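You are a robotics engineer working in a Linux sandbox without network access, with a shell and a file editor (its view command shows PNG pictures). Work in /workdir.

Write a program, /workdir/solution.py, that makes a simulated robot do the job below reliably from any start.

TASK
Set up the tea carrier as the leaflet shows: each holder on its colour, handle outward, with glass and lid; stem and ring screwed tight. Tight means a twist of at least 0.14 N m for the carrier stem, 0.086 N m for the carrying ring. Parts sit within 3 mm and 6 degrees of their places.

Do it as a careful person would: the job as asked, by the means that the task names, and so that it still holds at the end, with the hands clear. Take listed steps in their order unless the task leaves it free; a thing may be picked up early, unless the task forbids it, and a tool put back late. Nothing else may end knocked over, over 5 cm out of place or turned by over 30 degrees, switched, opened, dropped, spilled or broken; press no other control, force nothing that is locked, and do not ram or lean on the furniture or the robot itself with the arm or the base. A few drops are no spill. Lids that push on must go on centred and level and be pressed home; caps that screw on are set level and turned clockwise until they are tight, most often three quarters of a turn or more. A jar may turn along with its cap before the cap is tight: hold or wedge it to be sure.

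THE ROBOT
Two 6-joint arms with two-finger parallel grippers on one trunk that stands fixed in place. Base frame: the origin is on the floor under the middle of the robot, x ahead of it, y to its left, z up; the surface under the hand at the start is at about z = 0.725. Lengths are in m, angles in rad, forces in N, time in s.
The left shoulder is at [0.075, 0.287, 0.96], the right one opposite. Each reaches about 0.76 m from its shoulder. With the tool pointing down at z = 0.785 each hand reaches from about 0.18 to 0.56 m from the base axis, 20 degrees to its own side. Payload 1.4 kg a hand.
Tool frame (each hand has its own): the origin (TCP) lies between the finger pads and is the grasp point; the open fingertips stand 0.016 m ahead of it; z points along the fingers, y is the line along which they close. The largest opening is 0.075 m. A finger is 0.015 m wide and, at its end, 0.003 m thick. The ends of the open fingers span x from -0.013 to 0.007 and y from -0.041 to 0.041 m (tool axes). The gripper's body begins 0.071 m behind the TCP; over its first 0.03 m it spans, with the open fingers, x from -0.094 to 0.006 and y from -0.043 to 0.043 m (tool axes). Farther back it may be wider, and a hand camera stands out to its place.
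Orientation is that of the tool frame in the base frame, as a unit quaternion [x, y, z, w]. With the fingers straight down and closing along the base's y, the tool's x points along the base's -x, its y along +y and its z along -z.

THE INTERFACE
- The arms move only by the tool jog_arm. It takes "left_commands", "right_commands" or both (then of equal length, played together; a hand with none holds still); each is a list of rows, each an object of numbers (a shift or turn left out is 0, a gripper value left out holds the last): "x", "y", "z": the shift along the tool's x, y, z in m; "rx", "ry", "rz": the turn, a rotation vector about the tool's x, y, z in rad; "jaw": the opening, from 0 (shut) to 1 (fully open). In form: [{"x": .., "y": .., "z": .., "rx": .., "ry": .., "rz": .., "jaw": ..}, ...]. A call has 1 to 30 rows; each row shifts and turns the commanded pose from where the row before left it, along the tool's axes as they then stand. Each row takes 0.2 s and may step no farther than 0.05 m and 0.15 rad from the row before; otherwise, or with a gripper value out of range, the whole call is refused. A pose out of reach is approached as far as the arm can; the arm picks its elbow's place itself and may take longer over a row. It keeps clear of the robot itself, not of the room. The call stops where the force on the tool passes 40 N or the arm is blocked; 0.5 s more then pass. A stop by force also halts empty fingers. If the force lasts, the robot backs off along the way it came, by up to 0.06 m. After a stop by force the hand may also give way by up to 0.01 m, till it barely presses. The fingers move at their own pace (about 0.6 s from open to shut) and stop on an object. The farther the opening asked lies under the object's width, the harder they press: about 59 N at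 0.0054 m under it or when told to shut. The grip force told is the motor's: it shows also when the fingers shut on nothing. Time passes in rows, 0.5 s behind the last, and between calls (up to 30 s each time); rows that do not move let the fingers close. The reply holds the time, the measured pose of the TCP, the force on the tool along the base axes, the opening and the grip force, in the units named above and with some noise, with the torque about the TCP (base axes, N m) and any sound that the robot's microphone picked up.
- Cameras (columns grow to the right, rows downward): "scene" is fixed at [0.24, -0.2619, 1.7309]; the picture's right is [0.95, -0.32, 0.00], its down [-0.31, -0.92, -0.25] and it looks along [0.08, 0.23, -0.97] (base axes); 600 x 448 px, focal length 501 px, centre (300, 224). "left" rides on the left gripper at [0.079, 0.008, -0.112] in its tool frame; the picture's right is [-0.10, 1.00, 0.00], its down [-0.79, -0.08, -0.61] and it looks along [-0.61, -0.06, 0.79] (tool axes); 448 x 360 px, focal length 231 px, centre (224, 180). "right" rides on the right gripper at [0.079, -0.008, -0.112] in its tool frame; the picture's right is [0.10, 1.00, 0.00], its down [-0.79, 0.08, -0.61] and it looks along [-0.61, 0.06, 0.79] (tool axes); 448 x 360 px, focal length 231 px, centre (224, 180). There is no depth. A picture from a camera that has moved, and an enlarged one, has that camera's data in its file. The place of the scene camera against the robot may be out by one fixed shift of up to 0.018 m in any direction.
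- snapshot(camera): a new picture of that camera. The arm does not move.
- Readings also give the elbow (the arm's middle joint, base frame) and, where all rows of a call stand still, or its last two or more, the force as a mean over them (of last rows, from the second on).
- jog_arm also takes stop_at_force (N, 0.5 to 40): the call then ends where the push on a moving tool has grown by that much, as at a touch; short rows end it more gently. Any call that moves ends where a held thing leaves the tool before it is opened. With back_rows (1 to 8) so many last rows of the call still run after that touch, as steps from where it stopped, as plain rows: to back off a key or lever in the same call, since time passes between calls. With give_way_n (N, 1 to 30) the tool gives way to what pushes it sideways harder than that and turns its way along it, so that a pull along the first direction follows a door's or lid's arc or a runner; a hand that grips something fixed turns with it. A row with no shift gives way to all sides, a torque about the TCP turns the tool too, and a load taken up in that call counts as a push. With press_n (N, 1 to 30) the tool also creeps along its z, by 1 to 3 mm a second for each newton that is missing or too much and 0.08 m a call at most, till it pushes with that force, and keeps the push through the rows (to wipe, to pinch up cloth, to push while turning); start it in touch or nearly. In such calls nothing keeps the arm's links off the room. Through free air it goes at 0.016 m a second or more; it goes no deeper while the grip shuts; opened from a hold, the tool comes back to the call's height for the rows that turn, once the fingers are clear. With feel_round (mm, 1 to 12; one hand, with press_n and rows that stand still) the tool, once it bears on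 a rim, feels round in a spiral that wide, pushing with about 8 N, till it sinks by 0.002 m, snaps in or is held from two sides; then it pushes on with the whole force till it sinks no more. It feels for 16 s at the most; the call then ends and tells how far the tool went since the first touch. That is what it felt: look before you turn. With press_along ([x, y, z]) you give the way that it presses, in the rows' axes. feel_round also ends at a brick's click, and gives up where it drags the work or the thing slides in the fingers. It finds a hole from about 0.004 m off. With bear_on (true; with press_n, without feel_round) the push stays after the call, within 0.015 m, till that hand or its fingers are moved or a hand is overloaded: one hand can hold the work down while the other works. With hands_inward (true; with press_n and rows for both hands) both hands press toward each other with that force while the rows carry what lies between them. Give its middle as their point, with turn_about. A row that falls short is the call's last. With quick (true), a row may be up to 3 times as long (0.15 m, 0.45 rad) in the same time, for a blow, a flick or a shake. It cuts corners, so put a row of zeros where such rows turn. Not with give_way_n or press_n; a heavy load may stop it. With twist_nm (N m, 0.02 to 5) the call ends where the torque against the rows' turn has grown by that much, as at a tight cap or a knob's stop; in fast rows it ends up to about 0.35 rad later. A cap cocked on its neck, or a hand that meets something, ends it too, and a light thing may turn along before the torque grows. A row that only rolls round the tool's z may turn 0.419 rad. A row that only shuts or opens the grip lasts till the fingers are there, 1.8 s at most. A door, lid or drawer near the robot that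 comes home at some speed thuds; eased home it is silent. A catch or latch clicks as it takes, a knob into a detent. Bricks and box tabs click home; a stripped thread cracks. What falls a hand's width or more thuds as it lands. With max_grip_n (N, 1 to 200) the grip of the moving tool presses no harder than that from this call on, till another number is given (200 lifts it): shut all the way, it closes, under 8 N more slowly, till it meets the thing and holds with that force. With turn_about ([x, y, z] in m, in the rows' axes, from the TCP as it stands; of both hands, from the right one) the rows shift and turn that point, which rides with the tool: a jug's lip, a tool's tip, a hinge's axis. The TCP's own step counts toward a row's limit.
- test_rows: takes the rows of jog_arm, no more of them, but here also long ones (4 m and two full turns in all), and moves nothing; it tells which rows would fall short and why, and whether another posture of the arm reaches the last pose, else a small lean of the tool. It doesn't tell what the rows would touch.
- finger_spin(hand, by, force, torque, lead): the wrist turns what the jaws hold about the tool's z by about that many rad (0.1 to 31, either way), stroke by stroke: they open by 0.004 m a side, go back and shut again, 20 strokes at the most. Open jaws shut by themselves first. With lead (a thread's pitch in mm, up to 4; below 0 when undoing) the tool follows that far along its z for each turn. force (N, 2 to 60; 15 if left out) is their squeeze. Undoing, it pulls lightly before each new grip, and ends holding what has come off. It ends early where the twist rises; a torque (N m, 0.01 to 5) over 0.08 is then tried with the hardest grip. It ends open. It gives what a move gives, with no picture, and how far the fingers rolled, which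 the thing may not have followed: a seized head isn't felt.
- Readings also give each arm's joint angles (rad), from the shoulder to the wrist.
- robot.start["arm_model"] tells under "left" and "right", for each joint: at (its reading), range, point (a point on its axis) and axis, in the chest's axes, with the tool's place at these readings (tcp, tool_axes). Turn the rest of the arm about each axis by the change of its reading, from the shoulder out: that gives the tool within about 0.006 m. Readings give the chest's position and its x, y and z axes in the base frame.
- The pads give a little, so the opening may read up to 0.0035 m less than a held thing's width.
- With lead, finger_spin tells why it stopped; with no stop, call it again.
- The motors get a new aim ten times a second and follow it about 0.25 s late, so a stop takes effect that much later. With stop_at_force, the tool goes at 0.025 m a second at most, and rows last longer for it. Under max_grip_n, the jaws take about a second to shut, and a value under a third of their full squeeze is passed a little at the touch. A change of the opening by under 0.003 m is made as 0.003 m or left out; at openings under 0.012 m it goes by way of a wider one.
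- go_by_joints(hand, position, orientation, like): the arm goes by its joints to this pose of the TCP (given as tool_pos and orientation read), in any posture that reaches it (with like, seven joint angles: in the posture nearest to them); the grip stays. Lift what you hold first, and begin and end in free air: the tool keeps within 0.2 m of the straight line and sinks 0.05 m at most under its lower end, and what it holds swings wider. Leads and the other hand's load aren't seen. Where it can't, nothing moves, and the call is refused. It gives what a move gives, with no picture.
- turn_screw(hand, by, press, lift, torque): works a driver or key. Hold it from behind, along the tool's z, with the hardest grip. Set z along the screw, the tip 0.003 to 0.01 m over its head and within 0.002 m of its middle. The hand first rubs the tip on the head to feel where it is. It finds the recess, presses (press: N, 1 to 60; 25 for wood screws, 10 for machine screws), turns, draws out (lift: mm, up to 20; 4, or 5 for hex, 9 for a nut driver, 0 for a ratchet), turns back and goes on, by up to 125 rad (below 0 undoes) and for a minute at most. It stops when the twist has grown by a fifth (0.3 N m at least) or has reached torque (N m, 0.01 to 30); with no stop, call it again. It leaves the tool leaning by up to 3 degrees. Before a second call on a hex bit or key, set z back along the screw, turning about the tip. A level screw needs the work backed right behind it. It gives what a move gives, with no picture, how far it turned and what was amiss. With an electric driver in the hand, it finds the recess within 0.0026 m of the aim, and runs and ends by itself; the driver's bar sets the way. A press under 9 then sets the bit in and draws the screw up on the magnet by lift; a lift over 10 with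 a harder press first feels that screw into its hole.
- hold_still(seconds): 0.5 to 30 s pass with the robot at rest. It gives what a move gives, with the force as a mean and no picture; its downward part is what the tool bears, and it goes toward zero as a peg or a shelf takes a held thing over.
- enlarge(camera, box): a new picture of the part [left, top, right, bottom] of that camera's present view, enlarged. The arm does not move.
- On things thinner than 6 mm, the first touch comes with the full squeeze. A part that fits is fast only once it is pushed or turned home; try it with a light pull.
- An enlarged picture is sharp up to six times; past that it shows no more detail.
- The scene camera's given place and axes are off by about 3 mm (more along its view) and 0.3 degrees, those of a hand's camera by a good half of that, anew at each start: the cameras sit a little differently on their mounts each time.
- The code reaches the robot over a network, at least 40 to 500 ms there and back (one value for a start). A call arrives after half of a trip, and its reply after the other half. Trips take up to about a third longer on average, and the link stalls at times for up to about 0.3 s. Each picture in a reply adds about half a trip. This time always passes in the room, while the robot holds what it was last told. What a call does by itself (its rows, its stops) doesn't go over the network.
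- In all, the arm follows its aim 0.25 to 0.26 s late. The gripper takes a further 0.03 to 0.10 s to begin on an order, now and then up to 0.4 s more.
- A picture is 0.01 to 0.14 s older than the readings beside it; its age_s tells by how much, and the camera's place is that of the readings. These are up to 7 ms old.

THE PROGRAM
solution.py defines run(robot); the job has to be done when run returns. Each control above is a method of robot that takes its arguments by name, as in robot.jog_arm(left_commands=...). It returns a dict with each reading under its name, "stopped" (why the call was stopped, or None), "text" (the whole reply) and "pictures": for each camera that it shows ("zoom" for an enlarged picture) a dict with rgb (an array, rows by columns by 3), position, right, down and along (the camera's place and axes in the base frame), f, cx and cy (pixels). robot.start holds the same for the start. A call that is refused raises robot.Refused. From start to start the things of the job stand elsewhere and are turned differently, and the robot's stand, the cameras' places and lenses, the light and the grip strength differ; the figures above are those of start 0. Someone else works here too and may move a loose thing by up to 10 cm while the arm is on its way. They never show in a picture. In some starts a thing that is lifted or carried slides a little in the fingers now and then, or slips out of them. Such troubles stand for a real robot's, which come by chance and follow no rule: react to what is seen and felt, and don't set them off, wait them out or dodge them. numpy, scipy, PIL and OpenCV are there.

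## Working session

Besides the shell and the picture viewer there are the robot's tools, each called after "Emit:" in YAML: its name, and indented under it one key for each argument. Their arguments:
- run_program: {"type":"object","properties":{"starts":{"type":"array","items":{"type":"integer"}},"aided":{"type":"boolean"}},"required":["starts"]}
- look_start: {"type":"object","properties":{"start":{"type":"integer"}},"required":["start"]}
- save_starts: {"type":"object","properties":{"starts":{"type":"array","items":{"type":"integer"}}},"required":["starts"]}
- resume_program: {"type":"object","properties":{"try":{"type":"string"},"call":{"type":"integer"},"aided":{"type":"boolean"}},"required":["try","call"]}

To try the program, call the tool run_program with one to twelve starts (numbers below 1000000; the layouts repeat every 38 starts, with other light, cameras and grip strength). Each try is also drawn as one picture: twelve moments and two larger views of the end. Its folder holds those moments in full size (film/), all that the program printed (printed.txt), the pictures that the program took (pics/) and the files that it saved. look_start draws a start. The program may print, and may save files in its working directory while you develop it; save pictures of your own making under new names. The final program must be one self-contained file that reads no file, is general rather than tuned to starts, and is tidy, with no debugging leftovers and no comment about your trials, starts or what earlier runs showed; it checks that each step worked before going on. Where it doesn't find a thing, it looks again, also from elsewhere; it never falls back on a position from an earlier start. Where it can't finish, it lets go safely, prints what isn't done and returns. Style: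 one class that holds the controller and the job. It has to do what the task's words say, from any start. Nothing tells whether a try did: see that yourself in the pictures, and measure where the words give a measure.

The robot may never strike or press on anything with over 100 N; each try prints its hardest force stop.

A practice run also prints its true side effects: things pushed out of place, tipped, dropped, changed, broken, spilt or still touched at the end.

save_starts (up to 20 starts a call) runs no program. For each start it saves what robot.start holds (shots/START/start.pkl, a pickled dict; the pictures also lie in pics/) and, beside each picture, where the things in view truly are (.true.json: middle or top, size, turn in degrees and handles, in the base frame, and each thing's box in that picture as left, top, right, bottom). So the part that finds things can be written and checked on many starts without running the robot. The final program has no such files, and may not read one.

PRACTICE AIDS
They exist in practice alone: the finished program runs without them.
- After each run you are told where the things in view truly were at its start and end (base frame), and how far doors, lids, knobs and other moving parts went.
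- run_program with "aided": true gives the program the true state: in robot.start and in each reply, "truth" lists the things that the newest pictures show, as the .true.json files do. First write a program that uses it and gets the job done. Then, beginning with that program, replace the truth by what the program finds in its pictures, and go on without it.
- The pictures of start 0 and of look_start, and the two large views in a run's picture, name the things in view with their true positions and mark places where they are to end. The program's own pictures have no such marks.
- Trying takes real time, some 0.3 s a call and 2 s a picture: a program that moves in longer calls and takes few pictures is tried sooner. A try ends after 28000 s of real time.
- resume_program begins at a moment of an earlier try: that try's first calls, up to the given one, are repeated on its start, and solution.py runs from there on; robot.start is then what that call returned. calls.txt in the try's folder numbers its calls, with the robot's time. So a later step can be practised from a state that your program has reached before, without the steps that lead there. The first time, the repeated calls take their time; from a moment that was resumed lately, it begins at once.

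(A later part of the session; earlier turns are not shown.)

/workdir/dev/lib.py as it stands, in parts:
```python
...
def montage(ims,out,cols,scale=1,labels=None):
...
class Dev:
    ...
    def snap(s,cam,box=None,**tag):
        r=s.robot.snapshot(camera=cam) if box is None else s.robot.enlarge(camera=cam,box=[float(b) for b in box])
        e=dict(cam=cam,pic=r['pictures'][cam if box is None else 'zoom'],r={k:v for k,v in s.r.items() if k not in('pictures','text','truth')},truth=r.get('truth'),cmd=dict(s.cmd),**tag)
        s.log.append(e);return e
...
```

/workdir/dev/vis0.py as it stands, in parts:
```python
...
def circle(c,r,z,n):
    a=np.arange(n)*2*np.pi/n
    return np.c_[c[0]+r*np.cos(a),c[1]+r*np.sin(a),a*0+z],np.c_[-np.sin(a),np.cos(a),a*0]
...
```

View /workdir/dev/m.png

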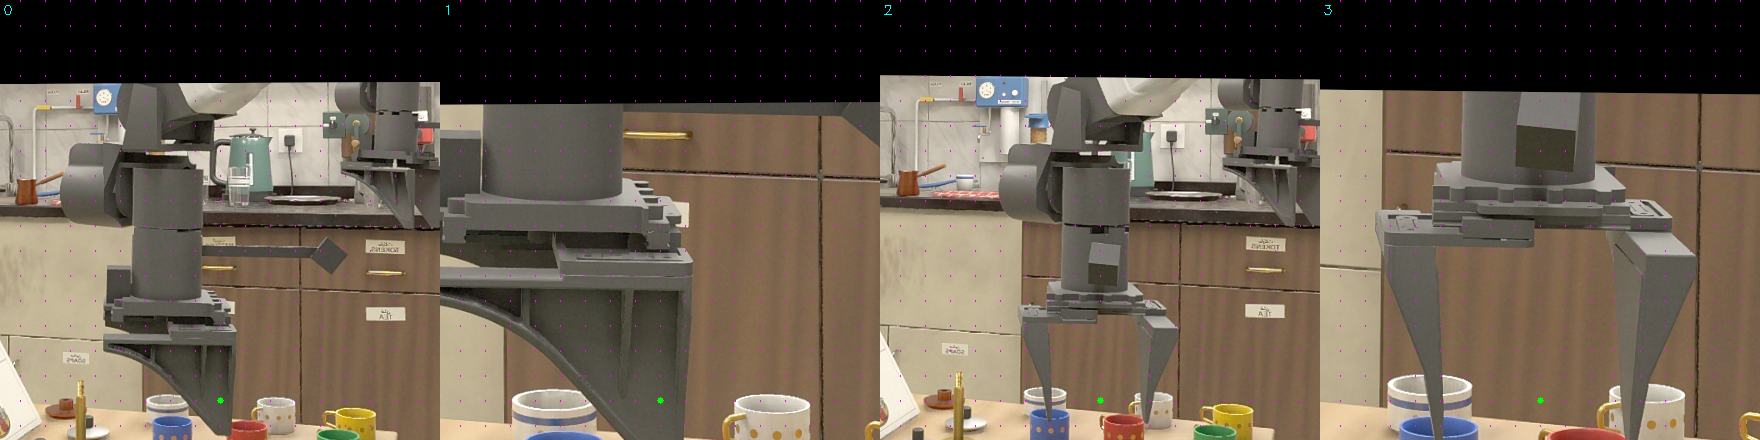

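View /workdir/dev/m2.png

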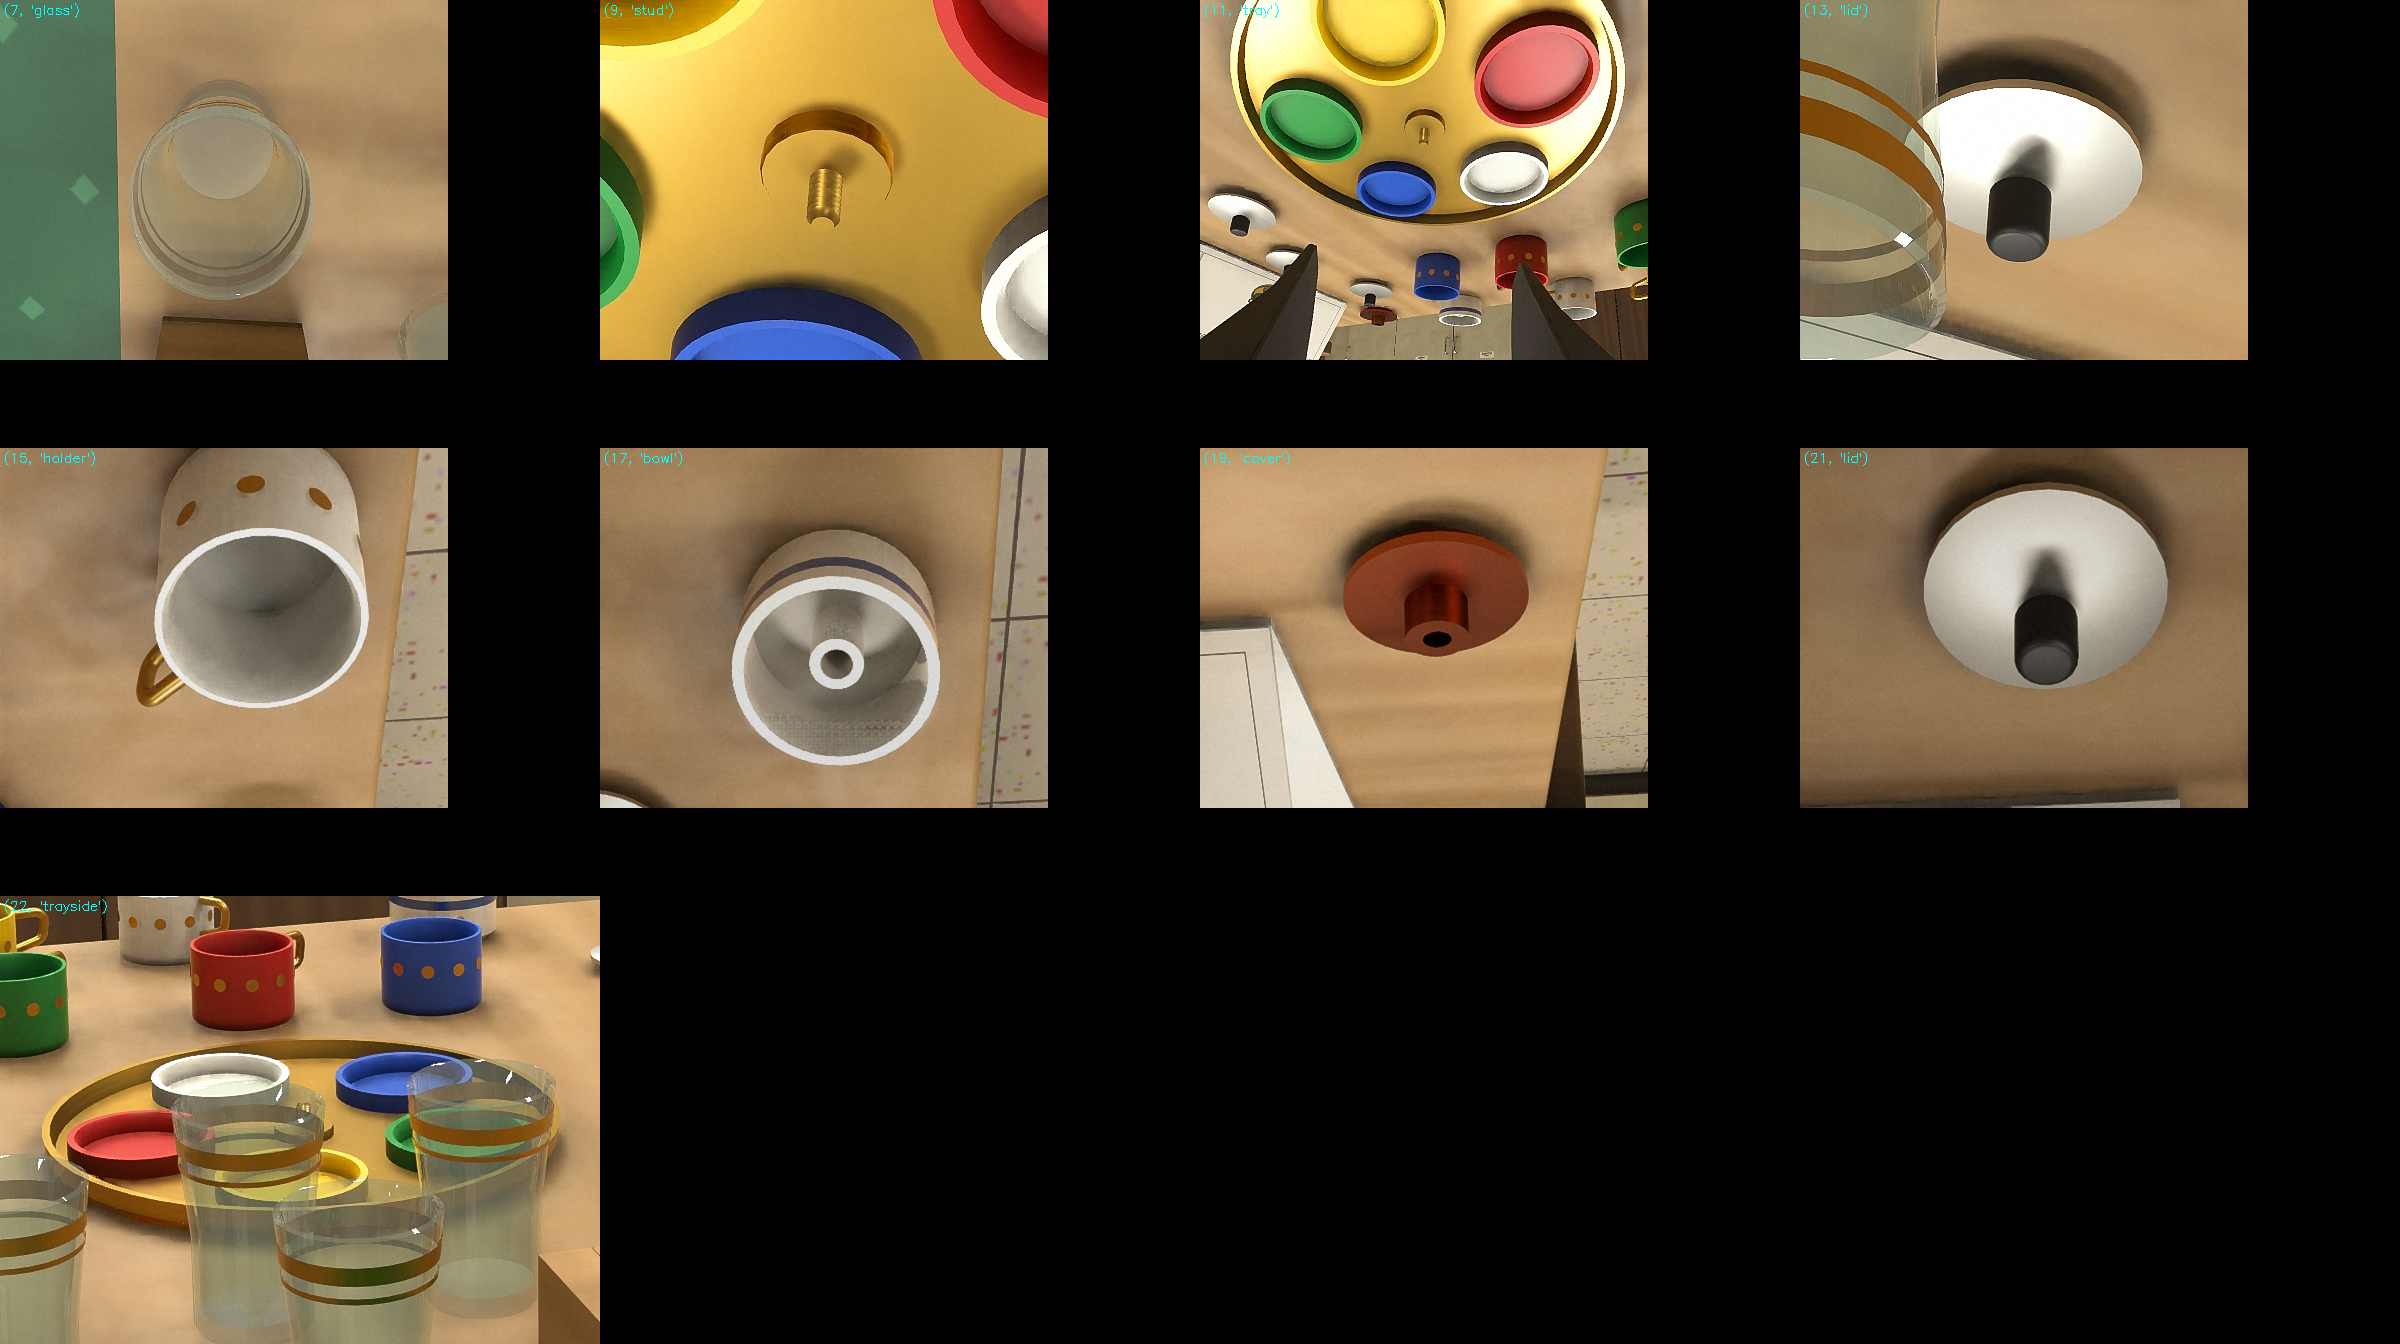

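```bash
cd /workdir
cat > dev/geo.py <<'E'
import numpy as np
import cv2
from types import SimpleNamespace as Item
from scipy.spatial.transform import Rotation

UP = np.array([0.0, 0.0, 1.0])
COLOURS = ("red", "yellow", "green", "blue", "white")
SOCKET_CIRCLE = 0.066


def turn(vector):
    """Rotation matrix of a rotation vector."""
    return cv2.Rodrigues(np.asarray(vector, float))[0]


def turn_vector(matrix):
    return Rotation.from_matrix(matrix).as_rotvec()


def heading(angle):
    return np.array([np.cos(angle), np.sin(angle), 0.0])


def unit(vector):
    return vector / np.maximum(np.linalg.norm(vector, axis=-1, keepdims=True), 1e-12)


def lathe(profile, at=(0, 0, 0), axis=UP, lines=(), clear=False):
    """A turned body. The profile is (radius, height) in mm, with the solid on its left."""
    profile = np.array(profile, float) / 1000
    step = np.diff(profile, axis=0)
    normal = unit(np.c_[step[:, 1], -step[:, 0]])
    side = np.cross(UP, axis)
    frame = turn(unit(side) * np.arctan2(np.linalg.norm(side), axis[2]))
    return Item(profile=profile, normal=normal, at=np.array(at, float) / 1000, frame=frame,
                lines=lines, clear=clear)


def wire(points, radius):
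    """Round rods from point to point (mm)."""
    points = np.array(points, float)
    return [lathe([(radius, 0), (radius, np.linalg.norm(b - a))], a, unit(b - a))
            for a, b in zip(points, points[1:])]


def outline(body, eye, spacing):
    """Points and tangents of a turned body's corners and contours, seen from eye."""
    eye = (eye - body.at) @ body.frame
    reach, bearing = np.hypot(eye[0], eye[1]), np.arctan2(eye[1], eye[0])
    profile, normal = body.profile, body.normal
    points, tangents = [np.zeros((0, 3))], [np.zeros((0, 3))]
    for i, (r, z) in enumerate(profile[1:-1]):
        count = int(np.clip(2 * np.pi * r / spacing, 12, 120))
        angle = np.arange(count) * 2 * np.pi / count
        facing = np.outer(reach * np.cos(angle - bearing) - r, normal[i:i + 2, 0]) + normal[i:i + 2, 1] * (eye[2] - z) > 0
        bend = normal[i] @ normal[i + 1]
        marked = bend < 0.6 or i + 1 in body.lines
        angle = angle[(facing[:, 0] != facing[:, 1]) | (marked & facing[:, 0])]
        points.append(np.c_[r * np.cos(angle), r * np.sin(angle), np.full(len(angle), z)])
        tangents.append(np.c_[-np.sin(angle), np.cos(angle), 0 * angle])
    for start, end, (out, up) in zip(profile, profile[1:], normal):
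        length = np.linalg.norm(end - start)
        if out < 0.3 or length < 0.0025:
            continue
        cosine = (start[0] - up * (eye[2] - start[1]) / out) / max(reach, 1e-6)
        if abs(cosine) < 1:
            count = int(np.ceil(length / spacing))
            r, z = (start + np.outer((np.arange(count) + 0.5) / count, end - start)).T
            for angle in (bearing + np.arccos(cosine), bearing - np.arccos(cosine)):
                points.append(np.outer(r, heading(angle)) + np.outer(z, UP))
                tangents.append(np.tile(out * UP - up * heading(angle), (count, 1)))
    return np.vstack(points) @ body.frame.T + body.at, np.vstack(tangents) @ body.frame.T


def hidden_by(body, points, eye):
    """Which points the turned body hides from eye."""
    start = ((points - body.at) @ body.frame)[:, None]
    way = unit((eye - body.at) @ body.frame - start)
    (r0, z0), (dr, dz) = body.profile[:-1].T, np.diff(body.profile, axis=0).T
    dz = np.where(abs(dz) < 1e-7, 1e-7, dz)
    rise = np.where(abs(way[..., 2]) < 1e-4, 1e-4, way[..., 2])
    first, per_share = (z0 - start[..., 2]) / rise, dz / rise
    base = start[..., :2] + first[..., None] * way[..., :2]
    drift = per_share[..., None] * way[..., :2]
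    a = (drift ** 2).sum(-1) - dr ** 2
    b = (base * drift).sum(-1) - r0 * dr
    c = (base ** 2).sum(-1) - r0 ** 2
    square = b * b - a * c
    root = np.sqrt(np.maximum(square, 0))
    hidden = np.zeros(len(points), bool)
    for sign in (-1, 1):
        share = (sign * root - b) / np.where(abs(a) < 1e-18, 1e-18, a)
        hidden |= ((square > 0) & (share >= 0) & (share <= 1) & (first + share * per_share > 0.0006)).any(1)
    return hidden


def edges(shape, eye, spacing):
    """Visible edge points and tangents of a shape, all in the shape's own frame."""
    parts = [outline(body, eye, spacing) for body in shape]
    points, tangents = (np.vstack(part) for part in zip(*parts))
    for body in shape:
        if not body.clear and len(points):
            keep = ~hidden_by(body, points, eye)
            points, tangents = points[keep], tangents[keep]
    return points, tangents


def make_view(picture):
    axes = np.array([picture["right"], picture["down"], picture["along"]], float).T
    rgb = np.asarray(picture["rgb"])
    return Item(rgb=rgb, eye=np.array(picture["position"], float), axes=Rotation.from_matrix(axes).as_matrix(),
                f=picture["f"], centre=np.array([picture["cx"], picture["cy"]]) - 0.5,
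                tone=cv2.GaussianBlur(np.sqrt(rgb.astype(np.float32) / 255), (0, 0), 0.7))


def project(view, points):
    local = (points - view.eye) @ view.axes
    return local[..., :2] / np.maximum(local[..., 2:], 1e-3) * view.f + view.centre


def on_level(view, pixels, height):
    """Where the rays through pixels meet the level plane at that height."""
    flat = (np.asarray(pixels, float) - view.centre) / view.f
    ray = flat @ view.axes[:, :2].T + view.axes[:, 2]
    return view.eye + ray * (height - view.eye[2]) / np.minimum(ray[..., 2:], -1e-3)


def sample(image, pixels):
    pixels = pixels.astype(np.float32)
    return cv2.remap(image, pixels[..., 0], pixels[..., 1], cv2.INTER_LINEAR, borderMode=cv2.BORDER_REPLICATE)


def nearest_edges(view, pixels, normals, spread):
    """Offset along the normals to the likeliest picture edge, and that edge's weight."""
    steps = np.arange(-np.ceil(2 * spread) - 1, np.ceil(2 * spread) + 1.1, 0.5)
    along = normals[:, ::-1] * [-1, 1]
    line = pixels[:, None] + steps[:, None] * normals[:, None]
    rows = [sample(view.tone, line + shift * along[:, None]) for shift in (-1.2, 0, 1.2)]
    mean = sum(rows) / 3
    across = np.linalg.norm(mean[:, 2:] - mean[:, :-2], axis=2)
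    lengthwise = np.linalg.norm(rows[2] - rows[0], axis=2)[:, 2:-2] / 2.4
    before, peak, after = across[:, :-2], across[:, 1:-1], across[:, 2:]
    steps = steps[2:-2]
    strength = np.maximum(peak - 1.5 * lengthwise, 0)
    weight = np.where((peak >= before) & (peak > after), strength / (strength + 0.025), 0)
    best = np.arange(len(pixels)), (weight * np.exp(-0.5 * (steps / spread) ** 2)).argmax(1)
    offset = steps + 0.25 * (before - after) / np.minimum(before - 2 * peak + after, -1e-9)
    return np.clip(offset[best], -3 * spread, 3 * spread), weight[best]
E
cat > dev/shapes.py <<'E'
from geo import *
SOCKET = [(28.8, 4), (28.8, 11), (25.8, 11), (25.8, 4.5), (0, 4.5)]
LOOP = [(15.5 + 2.5 * np.cos(a), 2.5 * np.sin(a)) for a in np.linspace(0, 13 * np.pi / 6, 14)]
SHAPES = {
    "tray": [lathe([(0, 0), (104, 0), (104, 12), (101, 12), (101, 4), (12, 4), (12, 8), (3, 8), (3, 17), (2.2, 18), (0, 18)])]
    + [lathe(SOCKET, 1000 * SOCKET_CIRCLE * heading(k * 0.4 * np.pi)) for k in range(5)],
    "holder": [lathe([(0, 0), (24.5, 0), (24.5, 36), (22.5, 36), (22.5, 2), (0, 2)])]
    + wire([(24, 0, 31), (36, 0, 32), (39.5, 0, 28), (39, 0, 18), (24, 0, 11)], 2),
    "glass": [lathe([(0, 0), (20.5, 0), (21, 40), (24, 57), (24.2, 58.5), (24.8, 62), (25.2, 67), (25.5, 78), (23, 78)], lines=(3, 4, 5, 6), clear=True)],
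    "lid": [lathe([(0, 0), (21, 0), (21, 5), (27, 5), (27, 7), (17, 10.5), (7, 12.5), (7, 25.5), (5.5, 27), (0, 27)])],
    "bowl": [lathe([(0, 0), (28, 0), (28, 19), (28, 24), (28, 30), (25, 30), (25, 3), (7.5, 3), (7.5, 28), (4.5, 28), (4.5, 0)], lines=(2, 3))],
    "cover": [lathe([(0, 0), (24, 0), (24, 4), (28.5, 4), (28.5, 7), (9.5, 9), (9.5, 21), (4.5, 21), (4.5, 0)])],
    "stem": [lathe([(0, 0), (10, 0), (10, 28), (7, 33), (5.5, 33), (5.5, 108), (14, 108), (14, 120), (4, 120), (4, 163), (3, 164), (3, 176), (2.2, 177), (0, 177)])],
    "ring": [lathe([(3.3, 8), (3.3, 0), (12, 0), (12, 14), (0, 14)]), lathe(LOOP, (0, 0, 32), (0, 1, 0))],
}
E
cat > dev/tune.py <<'E'
import sys,pickle,json
sys.path.insert(0,'/workdir/dev')
from shapes import *
from lib import montage
from scipy.optimize import least_squares
np.set_printoptions(precision=2,suppress=True,linewidth=200)
def load(path):
    d=json.load(open(path+'.json'));d['rgb']=cv2.imread(path+'.png')[...,::-1].copy();return make_view(d)
def inside(v,uv,m=2): return (uv>=m).all(1)&(uv<np.array(v.rgb.shape[1::-1])-m-1).all(1)
def fit(v,shape,pos,R,sp=(.02,.02,.02),sr=(.01,.01,.1),spreads=(12,8,6,4,3,2,1.5,1,1),spacing=.0015):
    pos=np.array(pos,float);p0,R0=pos.copy(),R.copy()
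    for s in spreads:
        P,T=edges(shape,(v.eye-pos)@R,spacing);X=P@R.T+pos;uv=project(v,X);t=unit(project(v,X+1e-4*T@R.T)-uv);n=t[:,::-1]*[-1,1]
        m=inside(v,uv);P,uv,n=P[m],uv[m],n[m];d,w=nearest_edges(v,uv,n,s);tg=uv+d[:,None]*n
        def f(x):
            Q=turn(x[3:])@R
            r=((project(v,P@Q.T+pos+x[:3])-tg)*n).sum(1);r=r/np.sqrt(1+(r/s)**2)*w
            return np.r_[r,3*(pos+x[:3]-p0)/sp,3*turn_vector(Q@R0.T)/sr]
        x=least_squares(f,np.zeros(6),x_scale=[.001]*3+[.01]*3,max_nfev=10).x;pos=pos+x[:3];R=turn(x[3:])@R
    return pos,R
def draw(v,shape,pos,R,k=2,crop=True,spacing=.0015,im=None):
    P,T=edges(shape,(v.eye-pos)@R,spacing);uv=project(v,P@R.T+pos)
    if im is None: im=cv2.resize(v.rgb,None,fx=k,fy=k,interpolation=cv2.INTER_CUBIC)
    for u in (uv+.5)*k-.5: cv2.circle(im,tuple((u*16).round().astype(int)),12,(0,255,255),-1,cv2.LINE_AA,4)
    if crop:
        lo=np.maximum(uv.min(0)-12,0)*k;hi=(uv.max(0)+12)*k;im=im[int(lo[1]):int(hi[1]),int(lo[0]):int(hi[0])]
        s=min(590/im.shape[1],450/im.shape[0]);im=cv2.resize(im,None,fx=s,fy=s,interpolation=cv2.INTER_AREA if s<1 else cv2.INTER_CUBIC)
    return im
def at(v,uv,z): return on_level(v,uv,.725+z)-z*UP
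def cases():
    A=[make_view(r['pictures']['zoom']) for r in pickle.load(open('/workdir/runs/005_start9/log.pkl','rb'))]
    B=[make_view(e['pic']) for e in pickle.load(open('/workdir/runs/007_start9/log.pkl','rb'))]
    Z=lambda i:load('/workdir/runs/003_start2/pics/%03d_zoom'%(i+1))
    return A,B,Z
E
cat > dev/t1.py <<'E'
from tune import *
A,B,Z=cases()
yaw=lambda d:turn(np.radians(d)*UP)
C=[('tray',Z(11),(302,252),.018,yaw(180),.005),('tray',B[11],(225,143),.018,yaw(181),.05),('tray',B[9],(223,222),.018,yaw(181),.05),
('holder',A[0],(161,163),.036,yaw(13),.005),('glass',A[10],(300,78),.078,yaw(0),.005),('lid',A[9],(315,163),.027,yaw(0),.005),
('bowl',B[17],(236,218),.03,yaw(0),.05),('cover',A[3],(335,260),.021,yaw(0),.005),('stem',A[4],(296,42),.177,yaw(0),.005)]
ims=[]
for k,v,uv,z,R,s in C:
    p0=at(v,uv,z);p,R=fit(v,SHAPES[k],p0,R,sr=(s,s,.1),sp=(.003,.003,.001) if s<.01 else (.03,.03,.03),spreads=(6,4,3,2,1.5,1,1))
    print(k,p*1000,np.degrees(turn_vector(R)));ims.append(draw(v,SHAPES[k],p,R))
montage(ims,'/workdir/dev/m.png',3)
E
cd dev; python3 t1.py
```

```text
tray [ 404.24 -139.26  725.03] [  0.01   0.02 179.96]
tray [438.46  45.56 726.46] [  -0.73    0.32 -177.67]
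tray [439.83  46.21 725.19] [  -0.85    0.1  -177.75]
holder [333.97 311.28 725.12] [-0.07 -0.11 14.66]
glass [ 396.33 -227.83  725.34] [-0.01  0.03  0.01]
lid [ 746.07 -223.09  724.85] [ 0.02 -0.01 -0.  ]
bowl [574.72 338.03 720.54] [ 1.09 -2.47 -0.01]
cover [718.22 327.54 725.18] [-0. -0.  0.]
stem [ 504.68 -190.08  725.61] [ 0.01  0.04 -0.  ]
```

View /workdir/dev/m.png

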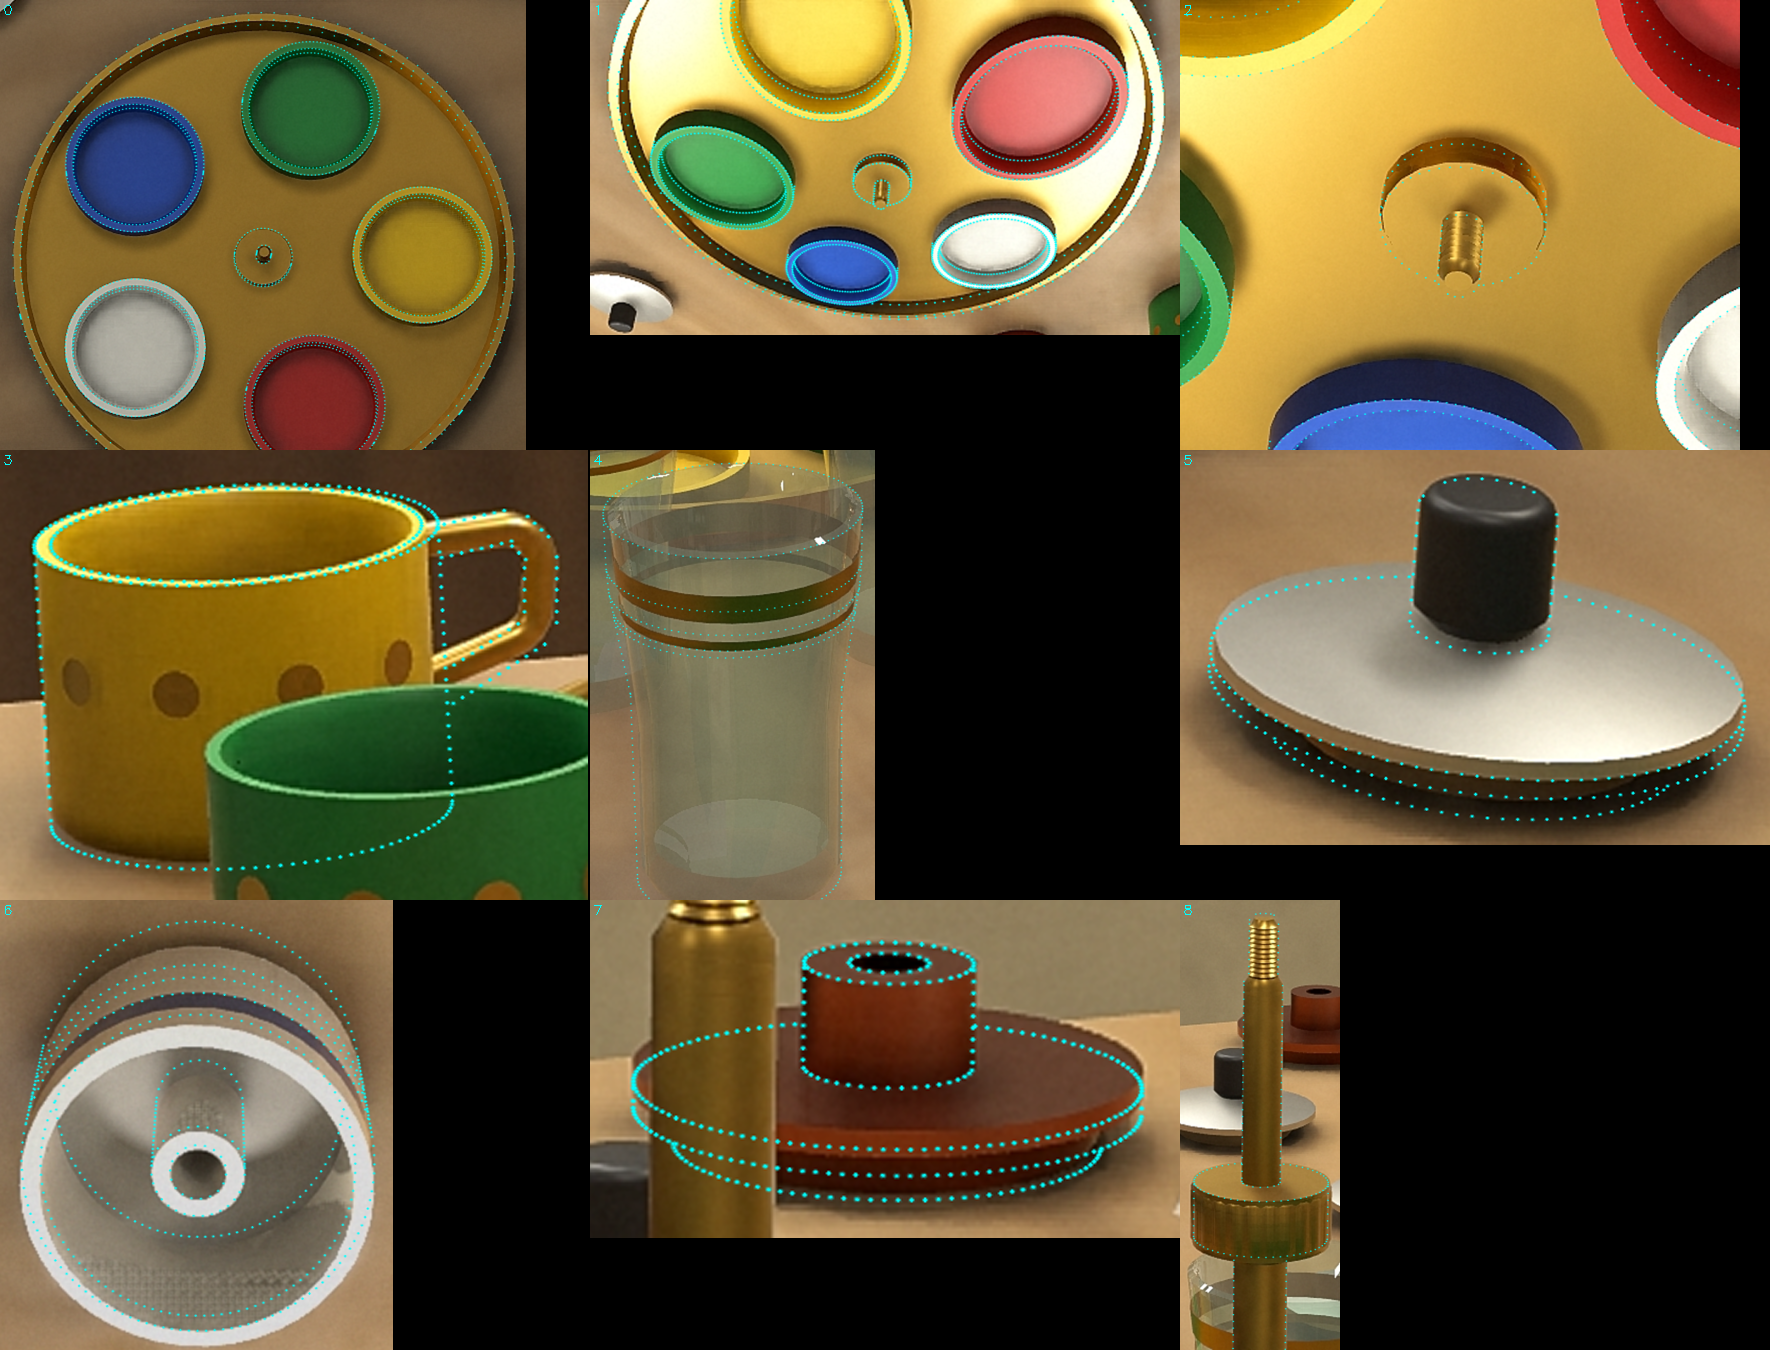

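```bash
cd /workdir/dev; cat >> tune.py <<'E'
def tag_points(shape,P):
    best=np.full(len(P),9.);out=np.zeros((len(P),4))
    for bi,b in enumerate(shape):
        l=(P-b.at)@b.frame;rz=np.c_[np.hypot(l[:,0],l[:,1]),l[:,2]];ang=np.arctan2(l[:,1],l[:,0])
        for i,(a,c) in enumerate(zip(b.profile,b.profile[1:])):
            t=np.clip((rz-a)@(c-a)/((c-a)@(c-a)),0,1);d=np.linalg.norm(a+t[:,None]*(c-a)-rz,axis=1);m=d<best
            best[m]=d[m];out[m]=np.c_[t*0+bi,t*0+i,t,ang][m]
    return out
def from_tags(shape,tags):
    P=np.zeros((len(tags),3))
    for bi,b in enumerate(shape):
        m=tags[:,0]==bi;i=tags[m,1].astype(int);t=tags[m,2:3];a=tags[m,3];rz=b.profile[i]*(1-t)+b.profile[i+1]*t
        P[m]=np.c_[rz[:,0]*np.cos(a),rz[:,0]*np.sin(a),rz[:,1]]@b.frame.T+b.at
    return P
def tune(build,par,views,spreads=(6,6,4,4,3,3,2,2,1.5,1,1),fixed=(),spacing=.0012):
    keys=[k for k in par if k not in fixed];par=dict(par);par0=dict(par);poses=[[np.array(p,float),R] for v,p,R,sp,sr in views]
    for s in spreads:
        shape=build(**par);obs=[]
        for (v,*_),(pos,R) in zip(views,poses):
            P,T=edges(shape,(v.eye-pos)@R,spacing);X=P@R.T+pos;uv=project(v,X);n=unit(project(v,X+1e-4*T@R.T)-uv)[:,::-1]*[-1,1]
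            m=inside(v,uv);P,uv,n=P[m],uv[m],n[m];d,w=nearest_edges(v,uv,n,s);obs.append((tag_points(shape,P),uv+d[:,None]*n,n,w))
        def f(x):
            q=dict(par);q.update({k:par[k]+x[i]*1000 for i,k in enumerate(keys)});sh=build(**q);out=[[(q[k]-par0[k])*.7 for k in keys]]
            for j,((v,p0,R0,sp,sr),(pos,R),(tags,tg,n,w)) in enumerate(zip(views,poses,obs)):
                y=x[len(keys)+6*j:][:6];Q=turn(y[3:]*20)@R
                r=((project(v,from_tags(sh,tags)@Q.T+pos+y[:3])-tg)*n).sum(1)
                out+=[r/np.sqrt(1+(r/s)**2)*w,5*(pos+y[:3]-p0)/sp,5*turn_vector(Q@R0.T)/sr]
            return np.concatenate(out)
        x=least_squares(f,np.zeros(len(keys)+6*len(views)),x_scale=.001,max_nfev=5).x
        par.update({k:par[k]+x[i]*1000 for i,k in enumerate(keys)})
        for j,ps in enumerate(poses): y=x[len(keys)+6*j:][:6];ps[0]=ps[0]+y[:3];ps[1]=turn(y[3:]*20)@ps[1]
    print({k:round(float(v),2) for k,v in par.items()})
    for p,R in poses: print('  ',p*1000,np.degrees(turn_vector(R)))
    return [draw(v[0],build(**par),*ps) for v,ps in zip(views,poses)]
E
cat > t2.py <<'E'
from tune import *
A,B,Z=cases()
yaw=lambda d:turn(np.radians(d)*UP)
def S(v,uv,z,y=0,true=None):
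    p=at(v,uv,z)
    if true is not None:
        top=p+z*UP;d=np.linalg.norm(np.array(true+(.725+z,))-v.eye);p=v.eye+unit(top-v.eye)*d-z*UP
    return (v,p,yaw(y),(.004,)*3,(.005,.005,.1))
def H(v,uv,z,y=0): return (v,at(v,uv,z),yaw(y),(.02,)*3,(.05,.05,.1))
ims=[]
def tray(R,Ri,zr,zf,rb,zb,zs,rs,rt,c,ro,ri,zk,zq):
    return [lathe([(0,0),(R,0),(R,zr),(Ri,zr),(Ri,zf),(rb,zf),(rb,zb),(rs,zb),(rs,zs-1),(rt,zs),(0,zs)])]+[lathe([(ro,zf-1),(ro,zf),(ro,zk),(ri,zk),(ri,zq),(0,zq)],c*heading(k*.4*np.pi),lines=(1,)) for k in range(5)]
ims+=tune(tray,dict(R=104,Ri=101,zr=11,zf=3,rb=12,zb=8,zs=18,rs=3,rt=2,c=66,ro=29,ri=26,zk=11,zq=3.5),[S(Z(11),(302,252),.018,180,(.4,-.145)),H(B[11],(225,143),.018,181),H(B[9],(223,222),.018,181),S(B[22],(304,208),.018,181,(.438,.044))],fixed=('R','zs'),spacing=.002)[1:]
def holder(r,ri,h,zf,c,a,b,e,f,g):
    return [lathe([(0,0),(r-c,0),(r,c),(r,h),(ri,h),(ri,zf),(0,zf)])]+wire([(24,0,a),(b,0,a),(e,0,a-3.5),(e-.5,0,f),(24,0,g)],2)
ims+=tune(holder,dict(r=24,ri=22,h=36,zf=2,c=1,a=31,b=36,e=39.5,f=18,g=11),[S(A[0],(161,163),.036,13,(.34,.319)),S(A[0],(229,238),.036,50,(.349,.222)),S(A[0],(445,124),.036,-53,(.44,.336)),H(B[15],(262,170),.036,-53),S(Z(10),(507,297),.036,39,(.435,.021))],fixed=('h',))[0:4:3]
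def lid(rp,z1,r,z2,z3,rk,z4):
    return [lathe([(0,0),(rp,0),(rp+1,z1),(r,z1),(r,z2),(17,z3),(rk,z4),(rk,25.5),(rk-1.5,27),(0,27)])]
ims+=tune(lid,dict(rp=20,z1=6.5,r=27,z2=8,z3=11,rk=7,z4=13.5),[S(A[9],(315,163),.027,0,(.748,-.226)),H(B[21],(246,215),.027),H(B[13],(218,247),.027),S(A[4],(438,250),.027,0,(.676,.132))],fixed=('r',))[:2]
def bowl(r,z1,z2,ri,zf,rt,zt,rh,c):
    return [lathe([(0,0),(r-c,0),(r,c),(r,z1),(r,z2),(r,30),(ri,30),(ri,zf),(rt,zf),(rt,zt),(rh,zt),(rh,0)],lines=(3,4))]
ims+=tune(bowl,dict(r=28,z1=19,z2=24,ri=25,zf=4,rt=7.5,zt=28,rh=4.5,c=2),[H(B[17],(236,221),.03),S(A[2],(209,146),.03),S(Z(10),(206,98),.03)],fixed=('r',))[:2]
montage(ims,'/workdir/dev/m.png',3)
E
python3 t2.py
```

```text
{'R': 104.0, 'Ri': 100.69, 'zr': 10.57, 'zf': 2.61, 'rb': 11.86, 'zb': 6.83, 'zs': 18.0, 'rs': 2.93, 'rt': 2.0, 'c': 65.93, 'ro': 28.94, 'ri': 26.06, 'zk': 10.57, 'zq': 10.54}
   [ 404.3  -139.33  725.11] [  0.03   0.05 179.95]
   [438.49  45.58 726.89] [  -0.7     0.37 -177.64]
   [438.77  45.26 726.82] [  -0.84    0.11 -177.7 ]
   [440.51  48.77 724.36] [  -0.01   -0.19 -178.52]
{'r': 23.89, 'ri': 22.21, 'h': 36.0, 'zf': 0.04, 'c': 1.75, 'a': 32.12, 'b': 37.03, 'e': 40.08, 'f': 19.53, 'g': 11.25}
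   [333.85 319.12 723.  ] [-0.   -0.01 13.21]
   [345.48 220.95 722.3 ] [ 0.01 -0.01 49.66]
   [434.56 337.83 724.77] [ -0.02  -0.   -53.26]
   [429.39 346.4  723.19] [  1.3    2.7  -53.26]
   [432.34  20.88 725.02] [-0.   -0.   38.57]
{'rp': 18.05, 'z1': 6.18, 'r': 27.0, 'z2': 8.18, 'z3': 11.0, 'rk': 6.88, 'z4': 14.06}
   [ 746.09 -223.15  725.63] [-0.03  0.02  1.43]
   [654.59 247.6  721.61] [ 2.17  1.01 -0.  ]
   [643.67 -88.95 723.78] [-0.24  0.31  0.  ]
   [674.78 132.93 724.43] [-0.03  0.02  0.  ]
{'r': 28.0, 'z1': 20.17, 'z2': 24.95, 'ri': 24.77, 'zf': 4.21, 'rt': 7.45, 'zt': 23.1, 'rh': 4.4, 'c': 4.91}
   [574.79 338.02 725.32] [ 1.3  -2.44 -0.  ]
   [575.92 327.06 725.93] [-0.05  0.01 -3.24]
   [553.06 114.98 724.75] [-0.02  0.02  0.01]
```

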